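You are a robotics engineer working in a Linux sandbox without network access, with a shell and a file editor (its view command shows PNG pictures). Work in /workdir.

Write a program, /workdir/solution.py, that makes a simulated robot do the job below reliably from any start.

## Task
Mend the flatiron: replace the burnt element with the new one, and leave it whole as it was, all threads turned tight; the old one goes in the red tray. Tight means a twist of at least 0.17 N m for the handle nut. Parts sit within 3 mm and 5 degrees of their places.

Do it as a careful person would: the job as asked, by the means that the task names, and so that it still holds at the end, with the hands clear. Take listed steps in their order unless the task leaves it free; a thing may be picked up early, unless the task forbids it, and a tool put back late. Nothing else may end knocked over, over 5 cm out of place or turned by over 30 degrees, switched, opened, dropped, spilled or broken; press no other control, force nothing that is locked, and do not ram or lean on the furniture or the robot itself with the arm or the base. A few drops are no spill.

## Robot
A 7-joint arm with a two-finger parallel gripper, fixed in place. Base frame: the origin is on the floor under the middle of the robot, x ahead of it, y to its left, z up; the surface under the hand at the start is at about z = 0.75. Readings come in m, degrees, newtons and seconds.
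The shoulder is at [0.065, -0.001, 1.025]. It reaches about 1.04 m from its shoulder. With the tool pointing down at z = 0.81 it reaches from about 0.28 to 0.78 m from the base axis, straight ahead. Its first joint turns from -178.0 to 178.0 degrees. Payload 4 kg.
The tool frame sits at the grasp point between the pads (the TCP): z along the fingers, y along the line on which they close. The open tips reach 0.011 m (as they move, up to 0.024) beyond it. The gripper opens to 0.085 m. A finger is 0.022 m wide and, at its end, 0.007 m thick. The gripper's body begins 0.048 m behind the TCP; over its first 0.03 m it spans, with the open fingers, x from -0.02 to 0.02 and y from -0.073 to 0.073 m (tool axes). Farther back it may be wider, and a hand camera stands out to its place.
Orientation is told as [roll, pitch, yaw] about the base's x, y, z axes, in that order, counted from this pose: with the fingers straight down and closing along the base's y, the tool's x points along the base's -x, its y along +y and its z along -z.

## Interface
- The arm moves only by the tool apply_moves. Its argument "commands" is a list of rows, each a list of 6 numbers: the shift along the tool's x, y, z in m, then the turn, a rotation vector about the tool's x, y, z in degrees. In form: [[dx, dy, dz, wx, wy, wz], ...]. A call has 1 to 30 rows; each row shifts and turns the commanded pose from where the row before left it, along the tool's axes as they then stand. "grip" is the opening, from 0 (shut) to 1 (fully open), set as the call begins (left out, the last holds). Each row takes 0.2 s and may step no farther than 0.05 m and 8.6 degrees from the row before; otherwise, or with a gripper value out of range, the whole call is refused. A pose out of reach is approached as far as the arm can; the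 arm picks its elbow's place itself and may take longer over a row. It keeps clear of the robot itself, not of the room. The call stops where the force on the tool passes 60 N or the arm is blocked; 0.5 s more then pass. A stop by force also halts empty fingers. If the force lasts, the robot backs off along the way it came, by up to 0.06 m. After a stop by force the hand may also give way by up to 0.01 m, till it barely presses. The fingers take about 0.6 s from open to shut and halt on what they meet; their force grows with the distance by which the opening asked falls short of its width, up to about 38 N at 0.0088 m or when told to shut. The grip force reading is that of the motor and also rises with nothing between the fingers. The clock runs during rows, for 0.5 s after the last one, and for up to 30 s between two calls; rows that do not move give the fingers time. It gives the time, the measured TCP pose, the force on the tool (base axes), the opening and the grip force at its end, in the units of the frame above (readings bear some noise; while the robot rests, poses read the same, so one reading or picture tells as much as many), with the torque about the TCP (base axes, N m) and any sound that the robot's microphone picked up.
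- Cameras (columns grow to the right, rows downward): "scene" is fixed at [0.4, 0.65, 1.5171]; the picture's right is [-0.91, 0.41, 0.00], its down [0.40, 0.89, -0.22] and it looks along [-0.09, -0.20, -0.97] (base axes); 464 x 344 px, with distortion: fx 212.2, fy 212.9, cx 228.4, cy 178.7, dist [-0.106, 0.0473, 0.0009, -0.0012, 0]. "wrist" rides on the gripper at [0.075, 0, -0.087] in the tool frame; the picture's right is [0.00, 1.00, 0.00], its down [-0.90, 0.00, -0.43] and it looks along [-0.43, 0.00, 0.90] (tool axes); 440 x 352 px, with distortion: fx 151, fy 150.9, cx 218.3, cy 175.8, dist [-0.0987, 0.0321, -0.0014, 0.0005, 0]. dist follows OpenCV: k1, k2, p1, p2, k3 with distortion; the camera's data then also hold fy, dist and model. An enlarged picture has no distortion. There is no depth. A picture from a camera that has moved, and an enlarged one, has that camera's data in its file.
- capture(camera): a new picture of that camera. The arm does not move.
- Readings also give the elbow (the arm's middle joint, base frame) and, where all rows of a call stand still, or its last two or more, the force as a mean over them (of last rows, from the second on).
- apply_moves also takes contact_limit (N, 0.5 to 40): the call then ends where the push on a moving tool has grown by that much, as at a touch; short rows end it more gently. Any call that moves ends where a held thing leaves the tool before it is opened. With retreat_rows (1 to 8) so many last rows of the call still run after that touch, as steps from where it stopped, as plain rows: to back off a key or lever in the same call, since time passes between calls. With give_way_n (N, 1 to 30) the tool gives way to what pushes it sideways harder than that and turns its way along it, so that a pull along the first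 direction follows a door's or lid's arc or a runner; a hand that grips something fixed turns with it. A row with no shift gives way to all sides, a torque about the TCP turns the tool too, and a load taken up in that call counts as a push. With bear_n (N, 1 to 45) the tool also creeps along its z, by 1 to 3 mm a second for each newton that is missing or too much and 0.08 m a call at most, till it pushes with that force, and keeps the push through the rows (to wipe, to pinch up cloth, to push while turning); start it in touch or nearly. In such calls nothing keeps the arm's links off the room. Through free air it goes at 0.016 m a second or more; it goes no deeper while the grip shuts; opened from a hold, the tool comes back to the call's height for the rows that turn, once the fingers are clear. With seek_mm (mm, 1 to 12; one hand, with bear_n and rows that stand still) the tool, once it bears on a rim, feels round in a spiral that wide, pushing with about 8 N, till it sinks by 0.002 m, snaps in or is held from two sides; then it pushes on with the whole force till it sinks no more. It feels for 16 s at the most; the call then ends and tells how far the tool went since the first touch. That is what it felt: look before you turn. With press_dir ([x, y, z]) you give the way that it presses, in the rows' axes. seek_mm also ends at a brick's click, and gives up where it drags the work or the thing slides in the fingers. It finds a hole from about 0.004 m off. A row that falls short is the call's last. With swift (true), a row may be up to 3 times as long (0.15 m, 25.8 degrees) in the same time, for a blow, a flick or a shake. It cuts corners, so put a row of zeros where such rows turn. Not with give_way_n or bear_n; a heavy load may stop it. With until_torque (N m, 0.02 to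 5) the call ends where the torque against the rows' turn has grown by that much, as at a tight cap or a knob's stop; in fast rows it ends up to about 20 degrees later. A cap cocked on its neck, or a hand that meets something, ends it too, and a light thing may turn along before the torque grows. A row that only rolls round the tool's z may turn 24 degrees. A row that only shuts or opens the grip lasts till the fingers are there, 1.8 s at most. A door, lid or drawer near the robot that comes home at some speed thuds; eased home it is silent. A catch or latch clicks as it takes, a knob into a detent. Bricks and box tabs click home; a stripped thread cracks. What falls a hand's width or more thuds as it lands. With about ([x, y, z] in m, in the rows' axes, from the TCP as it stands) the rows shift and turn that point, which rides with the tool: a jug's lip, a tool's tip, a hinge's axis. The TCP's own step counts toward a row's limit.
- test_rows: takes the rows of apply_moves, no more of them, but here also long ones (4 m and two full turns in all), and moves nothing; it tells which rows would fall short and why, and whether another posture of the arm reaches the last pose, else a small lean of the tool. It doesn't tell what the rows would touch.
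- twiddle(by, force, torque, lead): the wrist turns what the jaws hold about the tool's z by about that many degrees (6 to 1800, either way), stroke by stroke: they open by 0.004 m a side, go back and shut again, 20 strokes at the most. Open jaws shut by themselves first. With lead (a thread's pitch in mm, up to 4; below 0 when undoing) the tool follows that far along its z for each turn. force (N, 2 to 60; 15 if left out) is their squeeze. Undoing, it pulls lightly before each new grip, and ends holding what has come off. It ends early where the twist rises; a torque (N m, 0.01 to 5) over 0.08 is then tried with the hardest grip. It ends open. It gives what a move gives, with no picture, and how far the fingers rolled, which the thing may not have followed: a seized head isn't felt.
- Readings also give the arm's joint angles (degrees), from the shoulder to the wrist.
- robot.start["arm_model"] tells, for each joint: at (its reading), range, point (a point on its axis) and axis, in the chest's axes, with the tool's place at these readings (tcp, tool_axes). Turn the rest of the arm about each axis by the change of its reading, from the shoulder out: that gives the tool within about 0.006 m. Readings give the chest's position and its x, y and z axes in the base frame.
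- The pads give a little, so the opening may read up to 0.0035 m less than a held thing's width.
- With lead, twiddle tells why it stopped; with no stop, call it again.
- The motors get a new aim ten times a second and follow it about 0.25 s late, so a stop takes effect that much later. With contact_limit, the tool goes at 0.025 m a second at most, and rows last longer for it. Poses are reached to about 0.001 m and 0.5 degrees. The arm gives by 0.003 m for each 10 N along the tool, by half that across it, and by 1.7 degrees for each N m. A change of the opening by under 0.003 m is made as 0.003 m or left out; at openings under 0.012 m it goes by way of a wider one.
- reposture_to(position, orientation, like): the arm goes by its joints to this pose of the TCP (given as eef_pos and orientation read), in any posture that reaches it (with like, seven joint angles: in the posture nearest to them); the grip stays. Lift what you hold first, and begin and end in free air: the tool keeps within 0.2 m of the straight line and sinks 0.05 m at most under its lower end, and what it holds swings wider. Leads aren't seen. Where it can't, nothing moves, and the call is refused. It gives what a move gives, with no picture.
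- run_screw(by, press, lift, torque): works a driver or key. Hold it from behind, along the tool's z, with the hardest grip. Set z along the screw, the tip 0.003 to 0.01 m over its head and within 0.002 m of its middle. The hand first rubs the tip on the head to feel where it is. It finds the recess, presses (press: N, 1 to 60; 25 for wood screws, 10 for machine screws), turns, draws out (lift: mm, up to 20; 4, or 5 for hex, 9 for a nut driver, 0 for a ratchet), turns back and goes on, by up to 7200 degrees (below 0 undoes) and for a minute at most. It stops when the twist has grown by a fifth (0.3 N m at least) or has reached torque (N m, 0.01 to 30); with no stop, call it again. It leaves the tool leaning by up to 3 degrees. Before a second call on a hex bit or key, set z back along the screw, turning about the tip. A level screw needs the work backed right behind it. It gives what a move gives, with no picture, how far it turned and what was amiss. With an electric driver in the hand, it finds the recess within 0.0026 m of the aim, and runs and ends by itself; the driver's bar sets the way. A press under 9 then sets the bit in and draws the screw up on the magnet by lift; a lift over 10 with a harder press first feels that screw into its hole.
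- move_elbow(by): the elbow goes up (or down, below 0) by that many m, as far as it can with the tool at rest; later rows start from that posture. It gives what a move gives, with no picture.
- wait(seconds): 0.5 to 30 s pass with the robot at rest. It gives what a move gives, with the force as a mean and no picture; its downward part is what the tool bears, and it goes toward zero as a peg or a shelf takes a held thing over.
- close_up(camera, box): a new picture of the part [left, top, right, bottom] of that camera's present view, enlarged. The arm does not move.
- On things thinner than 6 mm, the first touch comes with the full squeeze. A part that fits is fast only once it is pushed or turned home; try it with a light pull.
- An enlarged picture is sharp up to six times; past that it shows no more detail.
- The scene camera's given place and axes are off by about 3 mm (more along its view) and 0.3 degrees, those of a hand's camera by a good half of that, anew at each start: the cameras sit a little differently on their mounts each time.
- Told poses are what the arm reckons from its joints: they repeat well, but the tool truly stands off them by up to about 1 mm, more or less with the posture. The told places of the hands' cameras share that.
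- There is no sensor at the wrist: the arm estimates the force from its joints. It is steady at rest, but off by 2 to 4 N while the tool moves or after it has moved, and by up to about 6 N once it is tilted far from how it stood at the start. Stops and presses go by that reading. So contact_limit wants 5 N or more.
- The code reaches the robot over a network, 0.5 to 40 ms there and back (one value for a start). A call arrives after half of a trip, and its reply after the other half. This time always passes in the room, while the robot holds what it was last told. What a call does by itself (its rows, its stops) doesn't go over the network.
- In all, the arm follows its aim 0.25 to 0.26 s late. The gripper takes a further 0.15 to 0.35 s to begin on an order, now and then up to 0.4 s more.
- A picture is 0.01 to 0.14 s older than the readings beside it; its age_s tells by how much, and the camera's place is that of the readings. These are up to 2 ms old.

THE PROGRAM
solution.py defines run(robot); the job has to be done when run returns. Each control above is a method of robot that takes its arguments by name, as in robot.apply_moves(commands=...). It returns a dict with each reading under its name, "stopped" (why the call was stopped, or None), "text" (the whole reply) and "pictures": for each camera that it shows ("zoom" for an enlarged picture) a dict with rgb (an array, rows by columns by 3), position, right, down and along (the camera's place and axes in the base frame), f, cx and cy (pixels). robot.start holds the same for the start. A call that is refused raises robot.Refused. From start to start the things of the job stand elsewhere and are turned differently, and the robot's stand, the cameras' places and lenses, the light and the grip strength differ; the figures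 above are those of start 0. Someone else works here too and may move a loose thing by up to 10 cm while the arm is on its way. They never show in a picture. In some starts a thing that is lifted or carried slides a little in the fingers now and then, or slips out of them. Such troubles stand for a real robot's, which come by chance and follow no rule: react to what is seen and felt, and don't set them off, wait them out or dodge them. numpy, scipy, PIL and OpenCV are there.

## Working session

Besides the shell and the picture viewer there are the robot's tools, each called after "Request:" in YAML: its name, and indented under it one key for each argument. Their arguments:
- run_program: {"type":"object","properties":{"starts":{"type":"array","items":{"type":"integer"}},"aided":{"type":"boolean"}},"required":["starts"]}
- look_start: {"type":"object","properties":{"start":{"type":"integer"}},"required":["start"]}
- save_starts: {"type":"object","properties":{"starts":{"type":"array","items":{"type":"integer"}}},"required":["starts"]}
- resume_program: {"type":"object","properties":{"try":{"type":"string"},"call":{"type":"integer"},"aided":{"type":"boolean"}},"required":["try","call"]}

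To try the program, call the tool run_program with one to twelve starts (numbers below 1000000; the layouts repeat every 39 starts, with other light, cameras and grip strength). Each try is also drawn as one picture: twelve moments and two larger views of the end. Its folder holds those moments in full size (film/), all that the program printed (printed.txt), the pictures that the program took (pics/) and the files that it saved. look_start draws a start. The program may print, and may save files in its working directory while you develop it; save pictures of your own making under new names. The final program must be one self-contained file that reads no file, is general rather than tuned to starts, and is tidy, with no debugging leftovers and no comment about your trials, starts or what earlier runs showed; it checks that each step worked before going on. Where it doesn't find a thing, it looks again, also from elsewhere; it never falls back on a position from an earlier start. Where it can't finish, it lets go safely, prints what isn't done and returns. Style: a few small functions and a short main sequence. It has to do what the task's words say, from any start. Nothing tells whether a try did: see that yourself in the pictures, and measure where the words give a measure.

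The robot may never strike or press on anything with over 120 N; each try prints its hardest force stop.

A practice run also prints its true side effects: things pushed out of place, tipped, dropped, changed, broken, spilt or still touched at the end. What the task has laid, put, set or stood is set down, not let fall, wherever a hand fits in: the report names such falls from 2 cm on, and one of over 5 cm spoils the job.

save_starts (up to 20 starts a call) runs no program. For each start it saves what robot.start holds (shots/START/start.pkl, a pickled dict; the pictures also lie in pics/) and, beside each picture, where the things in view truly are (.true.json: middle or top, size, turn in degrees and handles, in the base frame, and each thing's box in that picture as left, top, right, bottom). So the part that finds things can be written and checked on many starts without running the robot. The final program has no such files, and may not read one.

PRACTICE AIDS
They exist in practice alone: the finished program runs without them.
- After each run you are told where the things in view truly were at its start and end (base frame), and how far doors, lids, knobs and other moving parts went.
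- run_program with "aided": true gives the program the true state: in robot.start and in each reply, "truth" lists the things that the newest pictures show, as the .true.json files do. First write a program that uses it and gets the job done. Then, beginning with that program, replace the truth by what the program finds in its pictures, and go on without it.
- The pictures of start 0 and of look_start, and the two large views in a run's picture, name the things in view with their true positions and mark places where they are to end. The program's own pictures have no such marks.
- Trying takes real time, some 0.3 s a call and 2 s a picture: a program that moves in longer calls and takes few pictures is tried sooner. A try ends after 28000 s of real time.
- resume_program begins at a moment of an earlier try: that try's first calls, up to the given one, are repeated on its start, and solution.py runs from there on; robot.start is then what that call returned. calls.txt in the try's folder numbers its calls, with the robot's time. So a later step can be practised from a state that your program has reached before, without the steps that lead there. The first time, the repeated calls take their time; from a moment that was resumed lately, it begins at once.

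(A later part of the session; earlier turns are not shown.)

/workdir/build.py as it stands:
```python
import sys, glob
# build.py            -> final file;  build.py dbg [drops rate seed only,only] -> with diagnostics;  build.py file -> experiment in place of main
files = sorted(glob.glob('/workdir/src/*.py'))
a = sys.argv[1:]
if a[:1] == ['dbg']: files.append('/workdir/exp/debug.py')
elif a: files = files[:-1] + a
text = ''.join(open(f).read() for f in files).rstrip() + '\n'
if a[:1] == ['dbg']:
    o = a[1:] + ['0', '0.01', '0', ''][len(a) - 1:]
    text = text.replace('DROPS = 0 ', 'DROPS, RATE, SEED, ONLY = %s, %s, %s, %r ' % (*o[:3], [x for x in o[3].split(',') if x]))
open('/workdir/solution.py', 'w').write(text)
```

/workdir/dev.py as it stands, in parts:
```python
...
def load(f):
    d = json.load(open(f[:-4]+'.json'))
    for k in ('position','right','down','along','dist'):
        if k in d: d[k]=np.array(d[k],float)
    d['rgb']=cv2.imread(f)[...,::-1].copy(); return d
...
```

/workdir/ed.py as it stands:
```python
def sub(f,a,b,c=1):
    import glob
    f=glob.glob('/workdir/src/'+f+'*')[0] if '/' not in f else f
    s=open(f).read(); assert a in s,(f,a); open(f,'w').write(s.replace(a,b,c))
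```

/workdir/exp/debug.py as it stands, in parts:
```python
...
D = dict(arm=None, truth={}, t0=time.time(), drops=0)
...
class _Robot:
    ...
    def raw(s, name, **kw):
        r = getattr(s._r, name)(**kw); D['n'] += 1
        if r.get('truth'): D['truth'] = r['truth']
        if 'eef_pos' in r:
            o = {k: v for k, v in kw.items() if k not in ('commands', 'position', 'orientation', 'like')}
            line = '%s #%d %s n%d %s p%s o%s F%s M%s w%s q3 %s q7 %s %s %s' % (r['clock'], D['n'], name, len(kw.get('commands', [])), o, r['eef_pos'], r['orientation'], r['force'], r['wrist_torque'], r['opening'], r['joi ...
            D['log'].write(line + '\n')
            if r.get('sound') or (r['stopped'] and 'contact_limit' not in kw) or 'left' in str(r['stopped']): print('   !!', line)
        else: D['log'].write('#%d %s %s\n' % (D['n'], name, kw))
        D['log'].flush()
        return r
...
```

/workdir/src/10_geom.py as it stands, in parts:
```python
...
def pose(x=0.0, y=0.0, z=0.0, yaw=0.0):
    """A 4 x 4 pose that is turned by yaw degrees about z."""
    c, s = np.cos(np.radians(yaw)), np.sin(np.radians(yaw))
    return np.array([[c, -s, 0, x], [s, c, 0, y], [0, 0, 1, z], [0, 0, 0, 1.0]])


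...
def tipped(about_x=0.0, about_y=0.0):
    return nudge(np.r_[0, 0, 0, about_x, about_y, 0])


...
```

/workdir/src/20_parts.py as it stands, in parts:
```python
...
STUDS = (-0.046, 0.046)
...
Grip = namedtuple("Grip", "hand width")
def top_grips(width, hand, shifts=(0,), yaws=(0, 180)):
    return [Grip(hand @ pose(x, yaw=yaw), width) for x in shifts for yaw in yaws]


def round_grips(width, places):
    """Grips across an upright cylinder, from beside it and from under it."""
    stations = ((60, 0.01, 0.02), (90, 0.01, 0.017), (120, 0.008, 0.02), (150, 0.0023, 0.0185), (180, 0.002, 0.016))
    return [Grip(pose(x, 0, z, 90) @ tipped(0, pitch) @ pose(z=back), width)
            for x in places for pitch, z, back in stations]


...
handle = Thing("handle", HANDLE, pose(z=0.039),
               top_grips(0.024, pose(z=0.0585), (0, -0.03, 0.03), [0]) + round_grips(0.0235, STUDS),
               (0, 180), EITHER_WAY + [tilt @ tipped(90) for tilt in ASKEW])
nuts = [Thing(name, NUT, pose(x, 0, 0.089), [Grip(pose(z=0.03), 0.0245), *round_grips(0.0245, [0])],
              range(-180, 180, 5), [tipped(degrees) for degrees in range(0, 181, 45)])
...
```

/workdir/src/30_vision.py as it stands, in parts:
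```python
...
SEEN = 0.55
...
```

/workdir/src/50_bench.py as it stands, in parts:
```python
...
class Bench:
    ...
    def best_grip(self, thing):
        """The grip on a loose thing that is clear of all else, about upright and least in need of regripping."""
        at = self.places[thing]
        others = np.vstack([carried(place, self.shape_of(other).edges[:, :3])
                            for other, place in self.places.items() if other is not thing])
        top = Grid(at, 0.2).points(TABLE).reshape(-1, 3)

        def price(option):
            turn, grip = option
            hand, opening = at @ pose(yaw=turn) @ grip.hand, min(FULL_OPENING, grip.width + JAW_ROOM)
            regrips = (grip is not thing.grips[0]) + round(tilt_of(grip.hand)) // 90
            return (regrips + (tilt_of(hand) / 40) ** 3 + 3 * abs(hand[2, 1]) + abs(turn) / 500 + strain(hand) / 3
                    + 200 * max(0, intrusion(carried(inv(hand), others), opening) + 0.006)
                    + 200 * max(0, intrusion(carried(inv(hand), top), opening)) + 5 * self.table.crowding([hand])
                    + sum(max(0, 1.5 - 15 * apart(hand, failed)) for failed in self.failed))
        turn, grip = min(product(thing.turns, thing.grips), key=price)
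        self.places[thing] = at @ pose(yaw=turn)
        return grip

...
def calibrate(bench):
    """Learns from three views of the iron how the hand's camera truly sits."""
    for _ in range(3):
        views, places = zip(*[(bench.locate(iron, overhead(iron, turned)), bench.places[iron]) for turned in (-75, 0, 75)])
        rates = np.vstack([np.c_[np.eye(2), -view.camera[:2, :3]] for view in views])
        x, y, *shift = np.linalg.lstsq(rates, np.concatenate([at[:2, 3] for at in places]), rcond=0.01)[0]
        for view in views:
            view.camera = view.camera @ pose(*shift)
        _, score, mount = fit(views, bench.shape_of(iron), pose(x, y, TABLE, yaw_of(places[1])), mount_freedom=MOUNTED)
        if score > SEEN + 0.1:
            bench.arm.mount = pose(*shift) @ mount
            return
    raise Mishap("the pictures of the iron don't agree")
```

```bash
cd /workdir && ls runs/01[0-4]*/; cat exp/e5.py | head -70; for r in 011 012 013 014; do echo == $r; wc -l runs/${r}_start12/printed.txt; done; tail -50 runs/012_start12/printed.txt | cut -c1-160
```

```text
runs/010_start12/:
burnt.pkl
calls.txt
film
film.png
new.pkl
pics
plate2.pkl
printed.txt
sole.pkl
solution.py

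runs/011_start12/:
calls.txt
film
film.png
pics
printed.txt
solution.py

runs/012_start12/:
calls.txt
film
film.png
pics
printed.txt
solution.py

runs/013_start12/:
calls.txt
film
film.png
pics
printed.txt
solution.py

runs/014_start12/:
calls.txt
film
film.png
pics
printed.txt
solution.py
import pickle
def run(robot):
    try: run2(robot)
    except Exception as e:
        import traceback; print(traceback.format_exc()[-400:])
def run2(robot):
    bench = Bench(robot); arm = bench.arm
    get_bearings(bench)
    out = {}
    def truth(r, at):
        n = min([t for t in r['truth'] if t['name']=='handle nut'], key=lambda t: norm(np.array(t['centre'][:2])-at[:2,3]))
        s = [t for t in r['truth'] if t['name'] in ('iron soleplate','iron handle')][0]
        return n['yaw'], s['yaw'], n['centre']
    for nut in nuts:
        bench.locate(iron, overhead(iron))
        goal = facing(bench.place_of(nut) @ nut.grip, -100)
        if radius(goal) > .7: continue
        bench.travel(goal, grip=0.47); arm.go(raised(goal, .025)); arm.go(goal, step=.005, contact_limit=8)
        rows = []
        def rec(tag): rows.append((tag, *truth(arm.reading, goal), arm.reading['orientation'][2], arm.reading['wrist_torque'], arm.reading['force'], arm.opening, arm.reading['eef_pos'], arm.reading['finger_force'], yaw_of(arm.aim), arm.reading.get('sound')))
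        rec('open'); arm.fingers(0); rec('shut')
        for k in range(10): arm.roll(6); rec('undo')
        arm.roll(140); rec('undone'); arm.roll(-160); rec('back')
        for stroke in range(2):
            arm.fingers(.036); arm.twist_felt(); rec('base')
            arm.roll(100-twist(arm.aim)); arm.twist_felt(); rec('base'); arm.fingers(0); rec('shut')
            for k in range(33): arm.roll(-6); rec('step')
        arm.fingers(.036); arm.twist_felt(); rec('base')
        arm.go(at_height(arm.aim, LOOK_HEIGHT))
        out[nut.name] = rows
    pickle.dump(out, open('e4.pkl','wb'))
== 011
52 runs/011_start12/printed.txt
== 012
40 runs/012_start12/printed.txt
== 013
52 runs/013_start12/printed.txt
== 014
45 runs/014_start12/printed.txt
## repo | clock: 718.7 | eef_pos: [0.3304, 0.33, 0.8806] | orientation: [0.1, 0.0, 16.0] | force: [-0.2, -1.2, -1.8] | wrist_torque: [0.17, 0.05, -0.09] | openi
# grip t 722.7 [0.3301, 0.329, 0.7777] [0.1, 0.0, 16.0] F [0.1, -0.7, 0.3] M [0.17, 0.02, -0.07] o 0.0243 42.4 q -21.3 122.9 None 
# over t 726.1 [0.486, 0.4439, 0.8804] [0.1, 0.0, 16.0] F [-0.7, -0.9, 0.5] M [0.14, 0.04, -0.09] o 0.0243 42.8 q -24.9 138.1 None 
# on t 727.3 [0.4852, 0.444, 0.873] [0.1, 0.0, 16.0] F [-0.2, 0.4, 0.9] M [0.0, 0.04, -0.12] o 0.0243 43.0 q -24.9 137.8 stopped in row 3: the force on the tool
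   T {'name': 'handle nut', 'centre': [0.486, 0.443, 0.852], 'size': [0.025, 0.025, 0.014], 'yaw': -176.0, 'tilt': 0, 'foot_top_z': [0.845, 0.859]}
   T {'name': 'handle nut', 'centre': [0.369, 0.289, 0.757], 'size': [0.025, 0.025, 0.014], 'yaw': -175.0, 'tilt': 0, 'foot_top_z': [0.75, 0.764]}
# turn t 733.2 [0.4856, 0.4438, 0.8719] [0.1, 0.1, 86.5] F [-1.1, -1.1, -3.8] M [0.05, -0.1, -0.05] o 0.0243 42.0 q 53.9 -114.7 None 
# open t 734.3 [0.4854, 0.4438, 0.8734] [0.1, 0.1, 86.0] F [-0.3, -0.4, -1.3] M [0.11, 0.0, -0.12] o 0.0365 0.0 q 54.0 -115.2 None 
[([0.429, 0.437, 0.799], -174.0, 0, [0.75, 0.847]), ([0.486, 0.443, 0.851], -107.0, 0, [0.844, 0.858]), ([0.369, 0.289, 0.757], -175.0, 0, [0.75, 0.764])]
# back t 739.4 [0.4855, 0.444, 0.8734] [0.2, 0.0, 16.2] F [-0.4, -0.5, -1.8] M [0.11, -0.12, -0.15] o 0.0365 0.1 q -60.2 122.7 None 
# shut t 741.2 [0.4856, 0.4438, 0.8719] [0.1, 0.0, 16.1] F [-0.1, -1.6, -0.8] M [0.17, -0.05, -0.14] o 0.0248 42.9 q -60.0 122.5 None 
# turn t 748.9 [0.4855, 0.4437, 0.8706] [0.1, -0.1, 86.1] F [1.9, -1.0, -5.7] M [0.17, 0.2, -0.12] o 0.0248 43.0 q 59.6 -112.6 None 
# open t 751.2 [0.4856, 0.444, 0.8683] [0.1, -0.1, 86.2] F [-0.6, -0.4, -0.8] M [0.04, -0.07, -0.09] o 0.0356 0.1 q 59.4 -112.5 None 
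[([0.429, 0.437, 0.799], -174.0, 0, [0.75, 0.847]), ([0.486, 0.443, 0.851], -37.0, 0, [0.844, 0.858]), ([0.369, 0.289, 0.757], -175.0, 0, [0.75, 0.764])]
# back t 756.2 [0.486, 0.4434, 0.8722] [0.1, -0.1, 16.4] F [-0.5, -0.7, -0.5] M [0.11, -0.09, -0.12] o 0.0356 0.0 q -68.8 119.8 None 
# shut t 758.0 [0.4848, 0.4438, 0.8712] [0.1, -0.2, 16.3] F [0.3, -0.7, -1.0] M [0.09, 0.02, -0.1] o 0.0248 43.0 q -68.6 119.5 None 
# turn t 763.6 [0.4853, 0.4436, 0.8699] [0.0, 0.1, 86.3] F [-0.6, -0.6, -2.5] M [0.12, -0.18, -0.24] o 0.0248 42.4 q 68.1 -109.5 None 
# open t 765.3 [0.4855, 0.4441, 0.8713] [0.0, 0.1, 86.3] F [0.2, -0.6, -0.5] M [0.15, 0.12, -0.17] o 0.0356 0.1 q 68.1 -109.6 None 
# back t 770.1 [0.4852, 0.4441, 0.8711] [0.2, -0.1, 16.5] F [0.0, -0.1, -0.5] M [0.04, 0.08, -0.03] o 0.0356 0.1 q -61.9 122.1 None 
# shut t 771.9 [0.4851, 0.4436, 0.8709] [0.2, -0.1, 16.3] F [0.2, 0.9, -0.8] M [0.02, 0.09, -0.02] o 0.0243 42.9 q -61.7 121.9 None 
# turn t 776.7 [0.4855, 0.4437, 0.8695] [0.1, -0.1, 86.1] F [0.3, -0.8, -1.8] M [0.18, -0.18, -0.15] o 0.0243 43.3 q 68.3 -109.5 None 
# open t 777.8 [0.4856, 0.4438, 0.8707] [0.1, -0.1, 86.1] F [0.0, 0.0, -1.6] M [0.02, 0.03, -0.17] o 0.0365 0.0 q 68.2 -109.5 None 
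# back t 782.6 [0.4851, 0.4441, 0.8705] [0.3, -0.1, 16.4] F [-0.7, -0.8, -1.9] M [0.1, -0.07, -0.11] o 0.0365 0.1 q -62.2 121.9 None 
# shut t 784.4 [0.4854, 0.4439, 0.8691] [0.3, -0.1, 16.2] F [-0.3, 0.5, -0.9] M [0.09, -0.02, -0.08] o 0.0248 43.3 q -61.9 121.7 None 
# turn t 789.2 [0.4855, 0.4435, 0.8679] [0.0, -0.3, 86.3] F [1.5, 0.2, -0.6] M [0.01, 0.01, -0.07] o 0.0248 42.8 q 68.4 -108.9 None 
# open t 790.1 [0.485, 0.4441, 0.87] [0.0, -0.4, 86.3] F [-0.2, 0.4, -1.2] M [0.01, -0.07, -0.08] o 0.0356 0.0 q 68.3 -109.1 None 
[([0.429, 0.437, 0.799], -174.0, 0, [0.75, 0.847]), ([0.486, 0.443, 0.848], 173.0, 0, [0.841, 0.855]), ([0.369, 0.289, 0.757], -175.0, 0, [0.75, 0.764])]
# back t 795.0 [0.4852, 0.4436, 0.8693] [0.1, -0.2, 16.4] F [0.4, -0.8, -1.7] M [0.21, 0.1, -0.13] o 0.0356 0.1 q -61.8 121.9 None 
# shut t 796.9 [0.4852, 0.4439, 0.8684] [-0.1, -0.2, 16.3] F [0.2, -1.0, -1.4] M [0.06, 0.01, -0.16] o 0.0248 42.4 q -61.6 121.8 None 
# turn t 802.5 [0.4855, 0.4435, 0.8669] [0.0, -0.1, 86.2] F [0.0, 0.2, -1.6] M [-0.1, 0.01, -0.08] o 0.0248 42.9 q 68.2 -109.2 None 
# open t 803.6 [0.4851, 0.4443, 0.8695] [0.0, -0.2, 86.2] F [1.0, -0.5, -0.7] M [0.12, 0.16, -0.02] o 0.0356 0.1 q 68.2 -109.4 None 
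# back t 808.4 [0.4852, 0.4438, 0.8694] [0.1, -0.1, 16.4] F [-0.1, 0.0, -2.4] M [0.04, -0.08, -0.15] o 0.0356 0.0 q -62.1 121.8 None 
# shut t 810.2 [0.485, 0.4436, 0.8674] [0.1, -0.1, 16.2] F [0.5, 0.5, -1.1] M [0.09, -0.01, -0.12] o 0.0243 43.1 q -61.9 121.6 None 
# turn t 815.7 [0.4853, 0.4435, 0.8664] [0.1, -0.2, 86.1] F [0.9, -1.1, -0.6] M [0.09, -0.01, -0.1] o 0.0243 42.5 q 70.1 -108.5 None 
# open t 816.6 [0.4846, 0.4444, 0.8683] [0.1, -0.3, 86.1] F [0.1, -0.2, -1.0] M [0.12, 0.09, -0.11] o 0.0365 0.0 q 70.0 -108.7 None 
# back t 821.4 [0.4847, 0.4436, 0.8681] [0.1, -0.2, 16.4] F [-0.4, 0.7, -1.4] M [-0.08, 0.0, -0.06] o 0.0365 0.0 q -55.3 124.3 None 
# shut t 823.3 [0.4849, 0.4437, 0.8671] [0.1, -0.2, 16.1] F [-0.5, 0.5, -0.3] M [0.05, -0.05, -0.07] o 0.0248 42.8 q -55.1 124.0 None 
# turn t 827.5 [0.486, 0.4444, 0.8663] [-0.2, 0.3, -134.3] F [-0.1, -0.2, -1.2] M [0.09, -0.01, -0.07] o 0.0248 42.6 q 10.1 4.9 stopped in row 7: the torque gre
# open t 828.6 [0.486, 0.4443, 0.8663] [-0.2, 0.3, -134.2] F [-0.5, -0.6, -1.1] M [0.03, -0.06, 0.05] o 0.0356 0.0 q 10.0 4.9 None 
[([0.429, 0.437, 0.799], -174.0, 0, [0.75, 0.847]), ([0.486, 0.443, 0.846], 163.0, 0, [0.839, 0.853]), ([0.369, 0.289, 0.757], -175.0, 0, [0.75, 0.764])]
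```

```bash
cd /workdir && ls runs/01[56]*/*.pkl; python3 - <<'E'
import pickle,glob,numpy as np
for f in sorted(glob.glob('runs/01[56]*/e4.pkl'))[:8]:
    for k,rows in pickle.load(open(f,'rb')).items():
        y0=rows[0][1]
        print(f[5:16],k[:4],' '.join('%d:%d'%((r[1]-y0+180)%360-180,100*r[5][2]) for i,r in enumerate(rows) if r[0]=='step' and i%2==0)[:330])
E
```

```text
runs/015_start1/truth.pkl
runs/015_start13/truth.pkl
runs/015_start3/truth.pkl
runs/015_start8/truth.pkl
```

```bash
cd /workdir && find . -name "e4.pkl" | head; ls runs/016_start1 runs/018_start41 runs/020_start59; grep -n "e4.pkl\|truth.pkl" t*.py | head; cat runs/016_start1/printed.txt | head -20 | cut -c1-200; ls -la runs/017_start39
```

```text
./runs/021_start60/e4.pkl
./runs/021_start44/e4.pkl
./runs/021_start41/e4.pkl
./runs/020_start59/e4.pkl
./runs/021_start59/e4.pkl
./runs/021_start40/e4.pkl
./runs/021_start63/e4.pkl
runs/016_start1:
calls.txt
film
film.png
pics
printed.txt
solution.py

runs/018_start41:
calls.txt
film
film.png
log.txt
moves.txt
pics
printed.txt
solution.py
state.pkl

runs/020_start59:
calls.txt
e4.pkl
film
film.png
pics
printed.txt
solution.py
t12.py:2:fs=sorted(sum([glob.glob(g+'/e4.pkl') for g in sys.argv[1:]],[]))
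t14.py:2:for f in sorted(glob.glob('runs/021_*/e4.pkl')):
repo 8.8 [3.0, 19.2, 1.1, 63.9, -0.3, 97.0, 0.5]  -0.1   0.4   0.0   0.0  -0.1   0.1 None
survey 10.3 [16.6, 21.7, -5.6, 61.6, 2.5, 84.9, -1.8]  -0.2  -0.5   0.5   0.0  -0.1  -0.2 None
survey 12.3 [40.1, 22.4, -16.9, 61.7, 7.7, 84.9, -4.9]   0.6  -0.5  -0.4   0.3   0.0   0.2 None
survey 14.3 [64.3, 23.5, -27.3, 61.5, 12.6, 85.3, -8.5]   0.1   0.1  -0.1   0.2   0.1  -0.2 None
r 0.68
tw 150 27.3 [-29.0, 61.2, -14.3, 36.2, 12.4, 83.1, 145.6]  -0.4   0.3   0.3   0.4  -0.3   0.1 None
tw 170 28.6 [-29.6, 62.1, -17.3, 34.7, 15.3, 84.5, 164.5]   0.3  -0.3  -0.1  -0.1   0.1  -0.3 None
tw 179.5 30.2 [-29.9, 62.2, -18.8, 35.0, 16.7, 84.5, 173.8]  -0.5  -0.1   0.0   0.0   0.1  -0.0 None
clock: 30.2 | eef_pos: [0.6758, -0.2873, 0.885] | orientation: [0.0, 0.1, -25.5] | force: [1.2, -1.5, 2.1] | wrist_torque: [0.19, -0.18, 0.15] | opening: 0.0851 | finger_force: 0.0 | joint angles: [-2
  down 31.4 [-30.7, 66.5, -18.3, 42.2, 17.6, 73.2, 172.4]   0.4  -1.0   0.5  -0.1   0.1   0.0 None
  up 32.5 [-30.0, 62.2, -19.1, 34.9, 16.9, 84.5, 173.7]   0.1   0.5   0.4   0.0   0.0  -0.0 None
tw 0 37.8 [-22.6, 60.7, 9.1, 36.1, -7.9, 83.5, 2.9]   0.3  -0.5  -0.9   0.1   0.1  -0.0 None
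tw -170 42.8 [-15.4, 62.6, 36.6, 36.8, -32.1, 86.7, -158.7]  -0.3   0.4  -1.0   0.2  -0.0  -0.0 None
tw -179.5 43.7 [-15.3, 62.9, 37.9, 36.2, -33.2, 87.3, -168.1]   0.5   0.1   0.4   0.1  -0.0  -0.2 None
clock: 43.7 | eef_pos: [0.6768, -0.2875, 0.8854] | orientation: [0.1, 0.0, -24.7] | force: [0.4, -2.9, 0.5] | wrist_torque: [0.51, 0.01, 0.11] | opening: 0.0851 | finger_force: 0.0 | joint angles: [-1
  down 45.0 [-13.9, 67.3, 36.5, 44.0, -34.2, 76.3, -165.1]  -0.5  -0.7   0.2  -0.2   0.2   0.4 None
  up 46.2 [-15.1, 62.6, 37.5, 37.0, -32.6, 86.6, -168.2]  -0.2  -0.9  -0.7  -0.2  -0.1  -0.3 None
back 51.7 [-23.2, 61.0, 7.4, 35.3, -6.8, 84.1, 23.0]  -0.2   0.0  -0.2  -0.3  -0.0   0.4 None
open loop  -0.4  -0.1  -1.0  -0.4  -0.1   0.3
open loop   0.6  -0.8  -0.2  -0.4  -0.1   0.2
total 932
drwxr-xr-x  4 agent agent   4096 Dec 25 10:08 .
drwxr-xr-x 88 agent agent   4096 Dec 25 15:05 ..
-rw-r--r--  1 agent agent    136 Jan  1  1970 calls.txt
drwxr-xr-x  2 agent agent   4096 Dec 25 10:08 film
-rw-r--r--  1 agent agent 909259 Jan  1  1970 film.png
drwxr-xr-x  2 agent agent   4096 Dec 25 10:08 pics
-rw-r--r--  1 agent agent     49 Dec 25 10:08 printed.txt
-rw-r--r--  1 agent agent  18657 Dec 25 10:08 solution.py
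```

```bash
cd /workdir && python3 - <<'E'
import pickle,glob,numpy as np
for f in sorted(glob.glob('runs/021*/e4.pkl'))[:4]:
    for k,rows in pickle.load(open(f,'rb')).items():
        y0=rows[0][1]
        print(f[9:16],k[:4],'y0-iron',y0-rows[0][2],'UNDO',' '.join('%d:%d'%((r[1]-y0+180)%360-180,100*r[5][2]) for i,r in enumerate(rows) if r[0]=='undo'))
        print('    ',' '.join('%d:%d'%((r[1]-y0+180)%360-180,100*r[5][2]) for i,r in enumerate(rows) if r[0]=='step' and i%2==0)[:300])
E
```

```text
start40 rear y0-iron 0.0 UNDO 6:22 12:1 18:24 24:1 30:14 36:12 41:-3 47:13 53:14 59:12
     27:17 15:9 3:30 -9:19 -21:-11 -31:17 -39:19 -50:40 -62:28 -73:37 -83:55 -94:43 -104:51 -105:20 -105:32 -107:42 -110:46 -111:35 -111:24 -111:36 -112:15 -112:37 -113:18 -113:24 -113:30 -114:28 -114:43 -115:27 -115:5 -115:30 -116:31 -116:18
start40 fron y0-iron 0.0 UNDO 4:12 10:7 16:2 21:12 27:6 33:8 39:8 45:13 51:3 57:9
     24:2 13:26 1:34 -11:14 -17:25 -28:32 -39:28 -51:24 -62:24 -73:42 -84:30 -95:43 -105:36 -105:21 -105:17 -106:30 -107:44 -107:8 -107:47 -108:28 -108:26 -109:54 -109:8 -109:42 -110:39 -110:13 -110:20 -111:14 -111:34 -111:28 -112:23 -112:20
start41 rear y0-iron 0.0 UNDO 6:2 12:4 18:-4 24:-5 30:5 36:-18 42:-22 48:-7 54:12 60:-11
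     34:13 21:0 9:-11 -2:-4 -14:5 -26:2 -38:-11 -50:14 -58:28 -62:11 -73:23 -84:30 -95:12 -105:56 -111:35 -111:9 -111:4 -112:15 -113:8 -113:18 -113:35 -114:-1 -114:20 -115:32 -115:-17 -115:18 -116:-2 -116:20 -117:20 -117:10 -117:32 -118:15
start41 fron y0-iron 0.0 UNDO 6:-1 12:-7 18:-18 23:11 30:-21 35:-13 42:-2 47:-11 53:3 60:6
     26:16 14:-3 2:4 -10:5 -22:23 -34:2 -45:17 -57:21 -69:23 -80:26 -90:41 -101:22 -106:27 -107:9 -107:26 -107:31 -108:21 -108:31 -109:25 -109:30 -109:28 -110:-7 -110:-6 -110:36 -111:3 -111:14 -112:9 -112:-16 -112:42 -113:36 -113:24 -113:18
start44 rear y0-iron 0.0 UNDO 4:-4 10:-4 15:-12 22:-14 28:-5 33:-2 39:-12 45:-15 51:-4 57:-11
     25:-9 13:6 1:0 -11:-16 -18:0 -30:-5 -41:0 -52:18 -63:13 -75:19 -86:13 -96:13 -106:33 -112:12 -112:0 -113:17 -114:19 -114:6 -114:3 -115:22 -115:10 -115:22 -116:13 -116:-6 -117:23 -117:-1 -117:9 -118:8 -118:-8 -119:16 -119:12 -119:0
start44 fron y0-iron 0.0 UNDO 2:-10 8:-12 13:-14 19:-13 25:-14 31:-15 37:-20 43:-17 49:-10 55:-3
     23:4 11:1 -1:-1 -7:6 -17:-5 -29:0 -40:6 -52:18 -63:1 -74:25 -85:18 -97:24 -107:31 -110:17 -111:-6 -111:33 -112:23 -112:14 -112:14 -113:20 -113:4 -113:30 -114:14 -114:-1 -115:15 -115:-12 -115:23 -116:-8 -116:2 -116:22 -117:-1 -117:18
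start59 rear y0-iron 0.0 UNDO 6:-4 12:-2 18:0 24:-2 30:-5 36:-3 42:0 48:0 54:-10 60:-3
     29:-2 17:2 5:-1 -7:4 -18:3 -30:12 -42:9 -54:10 -66:11 -78:11 -87:11 -88:4 -95:30 -105:22 -115:18 -116:12 -116:15 -116:7 -119:24 -119:22 -119:32 -120:23 -120:9 -121:46 -121:18 -121:28 -122:24 -122:5 -123:23 -123:14 -123:0 -124:31
start59 fron y0-iron 0.0 UNDO 6:-2 12:-6 18:-7 24:-16 30:-7 36:-15 42:-15 48:-20 54:-15 60:-15
     30:3 18:-4 6:5 -6:10 -17:-1 -29:5 -40:9 -43:6 -54:21 -66:21 -76:26 -88:28 -98:34 -109:34 -114:31 -114:7 -115:7 -115:38 -116:27 -116:19 -117:38 -117:14 -117:23 -118:32 -118:19 -119:35 -119:25 -119:23 -120:38 -120:11 -121:28 -121:16
```

```bash
cd /workdir && python3 - <<'E'
from ed import sub
sub('50','if score > SEEN + 0.1:','if score > SEEN + 0.1 and norm(shift) < 0.01:')
sub('20','''def round_grips(width, places):''','''def round_grips(width, places=(0,), sides=(90,)):''')
sub('20','''    return [Grip(pose(x, 0, z, 90) @ tipped(0, pitch) @ pose(z=back), width)
            for x in places for pitch, z, back in stations]''','''    return [Grip(pose(x, 0, z, side) @ tipped(0, pitch) @ pose(z=back), width)
            for x, side, (pitch, z, back) in product(places, sides, stations)]''')
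sub('20','''top_grips(0.024, pose(z=0.0585), (0, -0.03, 0.03), [0]) + round_grips(0.0235, STUDS),''','''top_grips(0.024, pose(z=0.0585), (0, -0.03, 0.03)) + round_grips(0.0235, STUDS, (90, -90)),''')
sub('20','*round_grips(0.0245, [0])]','*round_grips(0.0245)]')
sub('50','''min(product(thing.turns, thing.grips), key=price)''','''min(product(thing.turns if thing in nuts else [0], thing.grips), key=price)''')
sub('exp/debug.py',"""            D['log'].write(line + '\\n')""","""            D['log'].write(line + ' N%s\\n' % [(t['yaw'], t['centre'][2]) for t in r.get('truth') or [] if 'nut' in t['name']])""")
E
python3 build.py dbg -1 0.6 && python3 -c "import solution"
```

```text
(no output)
```

Request:
run_program:
  starts: [18,26,27,28,29,30,31,33]
  aided: true

```text
start 18: the program ran to its end; ended at 605 s after 313 calls; force stops 0; side effects: none; picture: runs/026_start18/film.png
truly, at the start (base frame, m): iron soleplate middle [0.507, 0.419, 0.799], turned -126.0 degrees; iron hood middle [0.507, 0.419, 0.782], turned -126.0 degrees; iron handle middle [0.514, 0.428, 0.814], turned -126.0 degrees; new element middle [0.297, 0.544, 0.76], turned -39.0 degrees; handle nut middle [0.541, 0.465, 0.846], turned -126.0 degrees; handle nut middle [0.487, 0.391, 0.846], turned -126.0 degrees; red tray top [0.654, 0.293, 0.754], turned 130.0 degrees; red tray middle [0.654, 0.293, 0.764], turned -50.0 degrees
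truly, at the end (base frame, m): iron soleplate middle [0.499, 0.415, 0.799], turned -126.0 degrees; pressure plate middle [0.37, 0.422, 0.763], turned -70.0 degrees; iron hood middle [0.422, 0.543, 0.771], turned -90.0 degrees; iron handle middle [0.166, 0.649, 0.775], turned -60.0 degrees; new element middle [0.297, 0.544, 0.76], turned -39.0 degrees; handle nut middle [0.525, 0.248, 0.757], turned 166.0 degrees; handle nut middle [0.565, 0.207, 0.757], turned 13.0 degrees; burnt element middle [0.649, 0.289, 0.764], turned 40.0 degrees; red tray top [0.654, 0.293, 0.754], turned 130.0 degrees; red tray middle [0.654, 0.293, 0.764], turned -50.0 degrees
The iron is mended.

start 26: the program ran to its end; ended at 603 s after 286 calls; force stops 0; side effects: none; picture: runs/026_start26/film.png
truly, at the start (base frame, m): iron soleplate middle [0.444, 0.485, 0.799], turned -102.0 degrees; iron hood middle [0.444, 0.485, 0.782], turned -102.0 degrees; iron handle middle [0.446, 0.496, 0.814], turned -102.0 degrees; new element middle [0.146, 0.596, 0.76], turned -74.0 degrees; handle nut middle [0.455, 0.541, 0.846], turned -102.0 degrees; handle nut middle [0.437, 0.451, 0.846], turned -102.0 degrees; red tray top [0.595, 0.297, 0.754], turned 132.0 degrees; red tray middle [0.595, 0.297, 0.764], turned -48.0 degrees
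truly, at the end (base frame, m): iron soleplate middle [0.444, 0.484, 0.799], turned -101.0 degrees; iron hood middle [0.444, 0.485, 0.782], turned -101.0 degrees; iron handle middle [0.446, 0.495, 0.814], turned -101.0 degrees; new element middle [0.146, 0.596, 0.76], turned -74.0 degrees; handle nut middle [0.306, 0.449, 0.763], turned -170.0 degrees; red tray top [0.595, 0.297, 0.754], turned 132.0 degrees; red tray middle [0.595, 0.297, 0.764], turned -48.0 degrees; leaflet middle [0.206, 0.797, 0.874], turned -45.0 degrees; upturned basket middle [0.512, 0.787, 0.786], turned 150.0 degrees
 515.4 #243 MISHAP the arm was held up on its way
 566.9 #268 MISHAP the arm was held up on its way
Stopped by the harness on front nut

start 27: the program ran to its end; ended at 676 s after 298 calls; force stops 0; side effects: none; picture: runs/026_start27/film.png
truly, at the start (base frame, m): iron soleplate middle [0.519, 0.416, 0.799], turned -123.0 degrees; iron hood middle [0.519, 0.417, 0.782], turned -123.0 degrees; iron handle middle [0.525, 0.425, 0.814], turned -123.0 degrees; new element middle [0.364, 0.516, 0.76], turned -48.0 degrees; handle nut middle [0.55, 0.464, 0.846], turned -123.0 degrees; handle nut middle [0.5, 0.387, 0.846], turned -123.0 degrees; red tray top [0.612, 0.263, 0.754], turned 136.0 degrees; red tray middle [0.612, 0.263, 0.764], turned -44.0 degrees
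truly, at the end (base frame, m): iron soleplate middle [0.501, 0.41, 0.799], turned -123.0 degrees; iron hood middle [0.501, 0.411, 0.782], turned -123.0 degrees; iron handle middle [0.499, 0.446, 0.801], turned -133.0 degrees; new element middle [0.364, 0.516, 0.76], turned -48.0 degrees; handle nut middle [0.091, 0.621, 0.757], turned -12.0 degrees; handle nut middle [0.466, 0.228, 0.757], turned 177.0 degrees; red tray top [0.612, 0.263, 0.754], turned 136.0 degrees; red tray middle [0.612, 0.263, 0.764], turned -44.0 degrees
 569.8 #265 MISHAP the arm was held up on its way
 598.1 #273 MISHAP the arm was held up on its way
 623.7 #281 MISHAP the arm was held up on its way
 649.6 #289 MISHAP the arm was held up on its way
Stopped by the harness on handle

start 28: the program ran to its end; ended at 825 s after 369 calls; force stops 0; side effects: basket was pushed out of place; picture: runs/026_start28/film.png
truly, at the start (base frame, m): iron soleplate middle [0.563, 0.433, 0.799], turned -138.0 degrees; iron hood middle [0.564, 0.434, 0.782], turned -138.0 degrees; iron handle middle [0.571, 0.441, 0.814], turned -138.0 degrees; new element middle [0.216, 0.597, 0.76], turned 123.0 degrees; handle nut middle [0.605, 0.472, 0.846], turned -138.0 degrees; handle nut middle [0.537, 0.41, 0.846], turned -138.0 degrees; red tray top [0.729, 0.336, 0.754], turned 134.0 degrees
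truly, at the end (base frame, m): iron soleplate middle [0.508, 0.396, 0.799], turned -137.0 degrees; pressure plate middle [0.507, 0.395, 0.775], turned -137.0 degrees; iron hood middle [0.577, 0.75, 0.771], turned -113.0 degrees; iron handle middle [0.644, 0.186, 0.775], turned -90.0 degrees; new element middle [0.216, 0.597, 0.76], turned 123.0 degrees; handle nut middle [0.283, 0.473, 0.757], turned 157.0 degrees; handle nut middle [0.116, 0.659, 0.757], turned 94.0 degrees; burnt element middle [0.512, 0.399, 0.77], turned -137.0 degrees; red tray top [0.729, 0.336, 0.754], turned 134.0 degrees; leaflet middle [0.282, 0.782, 0.874], turned -42.0 degrees; air filter middle [0.786, 0.755, 0.817], turned -117.0 degrees; upturned basket middle [0.636, 0.921, 0.786], turned 153.0 degrees; bracket middle [0.719, 0.903, 0.758], turned 74.0 degrees; red tray middle [0.729, 0.336, 0.764], turned -46.0 degrees; box middle [0.429, 1.024, 0.825], turned 113.0 degrees; shard middle [0.791, 0.908, 0.764], turned -141.0 degrees
 630.2 #294 MISHAP the arm stopped in row 1: the held thing left the t
 683.3 #313 MISHAP the arm stopped in row 1: the held thing left the t
 737.3 #333 MISHAP the fingers missed the hood
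 769.3 #346 MISHAP the arm stopped in row 1: the held thing left the t
Stopped by the harness on hood

start 29: the program ran to its end; ended at 725 s after 354 calls; force stops 0; side effects: ir burnt was dropped, not set down; picture: runs/026_start29/film.png
truly, at the start (base frame, m): iron soleplate middle [0.59, 0.384, 0.799], turned 165.0 degrees; iron hood middle [0.59, 0.384, 0.782], turned 165.0 degrees; iron handle middle [0.601, 0.381, 0.814], turned 165.0 degrees; new element middle [0.322, 0.506, 0.76], turned -28.0 degrees; handle nut middle [0.645, 0.369, 0.846], turned 165.0 degrees; handle nut middle [0.556, 0.393, 0.846], turned 165.0 degrees; red tray top [0.73, 0.184, 0.754], turned 146.0 degrees; red tray middle [0.73, 0.184, 0.764], turned -34.0 degrees
truly, at the end (base frame, m): iron soleplate middle [0.567, 0.374, 0.799], turned 165.0 degrees; pressure plate middle [0.575, 0.228, 0.761], turned 140.0 degrees; iron hood middle [0.49, 0.494, 0.771], turned -140.0 degrees; iron handle middle [0.169, 0.638, 0.775], turned -50.0 degrees; new element middle [0.322, 0.506, 0.76], turned -28.0 degrees; handle nut middle [0.376, 0.404, 0.757], turned 31.0 degrees; handle nut middle [0.36, 0.436, 0.757], turned -4.0 degrees; burnt element middle [0.571, 0.442, 0.755], turned -171.0 degrees; red tray top [0.73, 0.184, 0.754], turned 146.0 degrees; red tray middle [0.73, 0.184, 0.764], turned -34.0 degrees; upturned basket middle [0.653, 0.716, 0.786], turned 150.0 degrees; air filter middle [0.856, 0.685, 0.817], turned -117.0 degrees
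 644.9 #321 MISHAP the arm was held up on its way
 664.7 #329 MISHAP the arm was held up on its way
 684.6 #337 MISHAP the arm was held up on its way
 704.3 #345 MISHAP the arm was held up on its way
Stopped by the harness on burnt element

start 30: the program ran to its end; ended at 842 s after 414 calls; force stops 0; side effects: ir nut1 on the floor; picture: runs/026_start30/film.png
truly, at the start (base frame, m): iron soleplate middle [0.532, 0.332, 0.799], turned -172.0 degrees; iron hood middle [0.533, 0.332, 0.782], turned -172.0 degrees; iron handle middle [0.543, 0.334, 0.814], turned -172.0 degrees; new element middle [0.385, 0.422, 0.76], turned -140.0 degrees; handle nut middle [0.589, 0.34, 0.846], turned -172.0 degrees; handle nut middle [0.497, 0.327, 0.846], turned -172.0 degrees; red tray top [0.695, 0.186, 0.754], turned 139.0 degrees; red tray middle [0.695, 0.186, 0.764], turned -41.0 degrees
truly, at the end (base frame, m): iron soleplate middle [0.532, 0.332, 0.799], turned -172.0 degrees; iron hood middle [0.533, 0.332, 0.782], turned -172.0 degrees; iron handle middle [0.543, 0.334, 0.814], turned -172.0 degrees; new element middle [0.385, 0.422, 0.76], turned -140.0 degrees; handle nut middle [0.579, 0.076, 0.757], turned -162.0 degrees; red tray top [0.695, 0.186, 0.754], turned 139.0 degrees; red tray middle [0.695, 0.186, 0.764], turned -41.0 degrees
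 196.5 #95 MISHAP the fingers met something by the rear nut
 221.3 #106 MISHAP the fingers met something by the rear nut
 245.0 #117 MISHAP the fingers met something by the rear nut
 269.0 #128 MISHAP the fingers met something by the rear nut
Stopped by the harness on front nut

start 31: the program ran to its end; ended at 8 s after 3 calls; force stops 0; side effects: none; picture: runs/026_start31/film.png
truly, at the start (base frame, m): iron soleplate middle [0.465, 0.473, 0.799], turned -132.0 degrees; iron hood middle [0.465, 0.474, 0.782], turned -132.0 degrees; iron handle middle [0.472, 0.482, 0.814], turned -132.0 degrees; new element middle [0.255, 0.541, 0.76], turned 169.0 degrees; handle nut middle [0.503, 0.516, 0.846], turned -132.0 degrees; handle nut middle [0.441, 0.448, 0.846], turned -132.0 degrees; red tray top [0.598, 0.346, 0.754], turned 132.0 degrees
truly, at the end (base frame, m): iron soleplate middle [0.465, 0.473, 0.799], turned -132.0 degrees; iron hood middle [0.465, 0.474, 0.782], turned -132.0 degrees; iron handle middle [0.472, 0.482, 0.814], turned -132.0 degrees; new element middle [0.255, 0.541, 0.76], turned 169.0 degrees; handle nut middle [0.503, 0.516, 0.846], turned -132.0 degrees; handle nut middle [0.441, 0.448, 0.846], turned -132.0 degrees; red tray top [0.598, 0.346, 0.754], turned 132.0 degrees
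   5.8 #1 MISHAP the arm stopped in row 2: the arm was blocked (arm ne
Stopped: the arm stopped in row 2: the arm was blocked (arm near the r

start 33: the program ran to its end; ended at 529 s after 238 calls; force stops 0; side effects: none; picture: runs/026_start33/film.png
truly, at the start (base frame, m): iron soleplate middle [0.432, 0.441, 0.799], turned -171.0 degrees; iron hood middle [0.433, 0.441, 0.782], turned -171.0 degrees; iron handle middle [0.443, 0.443, 0.814], turned -171.0 degrees; new element middle [0.161, 0.522, 0.76], turned -54.0 degrees; handle nut middle [0.488, 0.45, 0.846], turned -171.0 degrees; handle nut middle [0.398, 0.436, 0.846], turned -171.0 degrees; red tray top [0.589, 0.316, 0.754], turned 144.0 degrees; red tray middle [0.589, 0.316, 0.764], turned -36.0 degrees
truly, at the end (base frame, m): iron soleplate middle [0.433, 0.442, 0.799], turned -170.0 degrees; pressure plate middle [0.432, 0.442, 0.775], turned -171.0 degrees; iron hood middle [0.452, 0.479, 0.809], turned 174.0 degrees; iron handle middle [0.49, 0.18, 0.775], turned 170.0 degrees; new element middle [0.161, 0.522, 0.76], turned -54.0 degrees; handle nut middle [0.235, 0.411, 0.757], turned 148.0 degrees; burnt element middle [0.438, 0.443, 0.77], turned -171.0 degrees; red tray top [0.589, 0.316, 0.754], turned 144.0 degrees; upturned basket middle [0.476, 0.752, 0.786], turned 150.0 degrees; air filter middle [0.68, 0.72, 0.817], turned -117.0 degrees; red tray middle [0.589, 0.316, 0.764], turned -36.0 degrees; leaflet middle [0.17, 0.761, 0.874], turned -45.0 degrees; jerrycan middle [0.827, 0.635, 0.815], turned -118.0 degrees
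 419.1 #205 MISHAP the arm was held up on its way
 448.5 #213 MISHAP the arm was held up on its way
 477.2 #221 MISHAP the arm was held up on its way
 502.4 #229 MISHAP the arm was held up on its way
Stopped by the harness on hood
```

```bash
cd /workdir; cut -c1-260 runs/026_start31/log.txt; cut -c1-330 runs/026_start31/moves.txt; python3 - <<'E'
import pickle
for s in range(39):
    r=pickle.load(open(f'shots/{s}/start.pkl','rb'))
    print(s,r['eef_pos'],r['orientation'],r['joint angles']) if s in (0,1,5,6,31) or abs(r['joint angles'][0]-80)>25 or abs(r['joint angles'][1]-20)>25 else None
E
```

```text
   0.0 #0   search iron 1  1 (0.4756 0.4776 0.7500 y-131.5 t0.0) cpu 3.8 
   !! 5.8 #1 apply_moves n2 {} p[0.0777, 0.3676, 1.1294] o[0.3, 0.0, 0.0] F[-0.5, 1.1, 0.1] M[-0.18, -0.13, 0.11] w0.0852 q3 -24.6 q7 89.1 stopped in row 2: the arm was blocked (arm near the robot's body); the commanded pose is now the measured one 
   5.8 #1 MISHAP the arm stopped in row 2: the arm was blocked (arm near the robot's body)
Stopped: the arm stopped in row 2: the arm was blocked (arm near the robot's body). Not done: the whole job.
   5.8 #1 LEAVE_HOLD None real 11
5.8 #1 apply_moves n2 {} p[0.0777, 0.3676, 1.1294] o[0.3, 0.0, 0.0] F[-0.5, 1.1, 0.1] M[-0.18, -0.13, 0.11] w0.0852 q3 -24.6 q7 89.1 stopped in row 2: the arm was blocked (arm near the robot's body); the commanded pose is now the measured one  N[(-132.0, 0.846), (-132.0, 0.846)]
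6.6 #2 apply_moves n1 {} p[0.0779, 0.3678, 1.129] o[0.2, 0.0, 0.0] F[-0.8, 0.8, 0.2] M[-0.14, -0.17, 0.13] w0.0852 q3 -24.6 q7 89.1   N[(-132.0, 0.846), (-132.0, 0.846)]
7.7 #3 apply_moves n3 {} p[0.0782, 0.3669, 1.0293] o[0.1, 0.0, 0.0] F[-1.6, 1.9, 1.7] M[-0.13, -0.02, -0.03] w0.0852 q3 -25.3 q7 87.6   N[(-132.0, 0.846), (-132.0, 0.846)]
0 [0.1269, 0.4418, 1.0291] [0.0, 0.0, 0.1] [79.7, 20.0, -2.1, 85.0, 0.8, 75.0, 98.1]
1 [0.4459, 0.0171, 1.0766] [0.0, -0.1, -0.1] [126.0, -37.6, 82.8, 90.8, 37.4, 93.7, 137.8]
2 [0.4557, 0.0264, 1.1149] [0.0, -0.1, 0.0] [-43.0, 25.4, -73.8, 79.6, 24.4, 92.5, 152.0]
5 [0.4593, -0.0272, 1.1026] [0.0, -0.1, -0.1] [124.0, -42.0, 78.3, 84.2, 42.1, 102.1, 141.1]
6 [0.4597, -0.0057, 1.069] [0.0, 0.0, 0.0] [127.2, -46.1, 76.9, 89.6, 45.3, 99.7, 133.9]
7 [0.3523, 0.2282, 1.0991] [0.0, 0.0, 0.0] [23.9, 8.7, -16.5, 87.6, 2.5, 84.1, 139.5]
9 [0.4534, 0.3199, 1.0323] [0.1, 0.0, 0.0] [33.9, 28.4, -8.5, 71.8, 4.0, 80.1, 137.9]
10 [0.4306, 0.1608, 1.1063] [0.0, 0.0, 0.0] [-0.3, 14.9, -31.8, 80.4, 7.8, 86.8, 148.9]
14 [0.3239, 0.3203, 1.039] [0.0, -0.1, -0.1] [51.2, 15.3, 1.1, 89.9, -0.2, 74.8, 129.9]
15 [0.4625, 0.2852, 1.0368] [0.0, 0.0, 0.0] [28.0, 26.6, -11.8, 74.1, 5.3, 79.8, 140.5]
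17 [0.338, 0.3118, 1.0888] [0.0, 0.0, 0.0] [45.2, 14.6, -3.8, 81.6, 1.0, 83.8, 130.9]
18 [0.4565, 0.2952, 1.028] [0.0, 0.0, 0.2] [29.3, 27.0, -11.9, 75.2, 5.5, 78.3, 139.2]
20 [0.4474, 0.1062, 1.1235] [0.1, 0.0, -0.1] [-18.8, 17.4, -48.1, 77.5, 12.8, 90.6, 152.2]
26 [0.3161, 0.3227, 1.0991] [0.0, 0.0, 0.0] [51.3, 13.5, -0.1, 81.1, 0.0, 85.4, 128.6]
27 [0.5189, 0.1614, 1.0899] [0.0, 0.0, 0.0] [-4.1, 29.6, -42.8, 66.5, 19.6, 90.8, 145.6]
29 [0.4822, 0.2501, 1.0797] [0.0, 0.0, 0.0] [17.6, 26.6, -22.4, 67.7, 9.9, 87.5, 141.8]
30 [0.5507, 0.1633, 1.0509] [0.0, -0.1, 0.0] [-2.1, 34.0, -39.4, 65.9, 20.9, 86.7, 146.6]
31 [0.0783, 0.3679, 1.1028] [0.0, 0.0, 0.0] [85.4, 7.6, -1.9, 87.8, 0.3, 84.6, 92.7]
32 [0.483, 0.0736, 1.0438] [0.0, 0.0, 0.0] [-29.9, 29.3, -63.7, 85.0, 26.3, 81.9, 145.5]
33 [0.4507, 0.0918, 1.0569] [0.0, -0.1, -0.1] [-30.8, 24.5, -65.1, 88.2, 22.5, 81.5, 144.2]
34 [0.2594, 0.2723, 1.1162] [0.1, -0.1, -0.2] [53.5, 3.1, -0.1, 90.4, 0.0, 86.4, 126.2]
35 [0.5119, 0.0073, 1.0575] [0.0, 0.0, 0.0] [-36.3, 32.7, -65.2, 78.7, 29.4, 86.7, 153.2]
36 [0.3935, 0.2181, 1.0866] [-0.1, -0.1, 0.0] [4.2, 15.5, -38.7, 84.5, 9.8, 83.4, 137.1]
```

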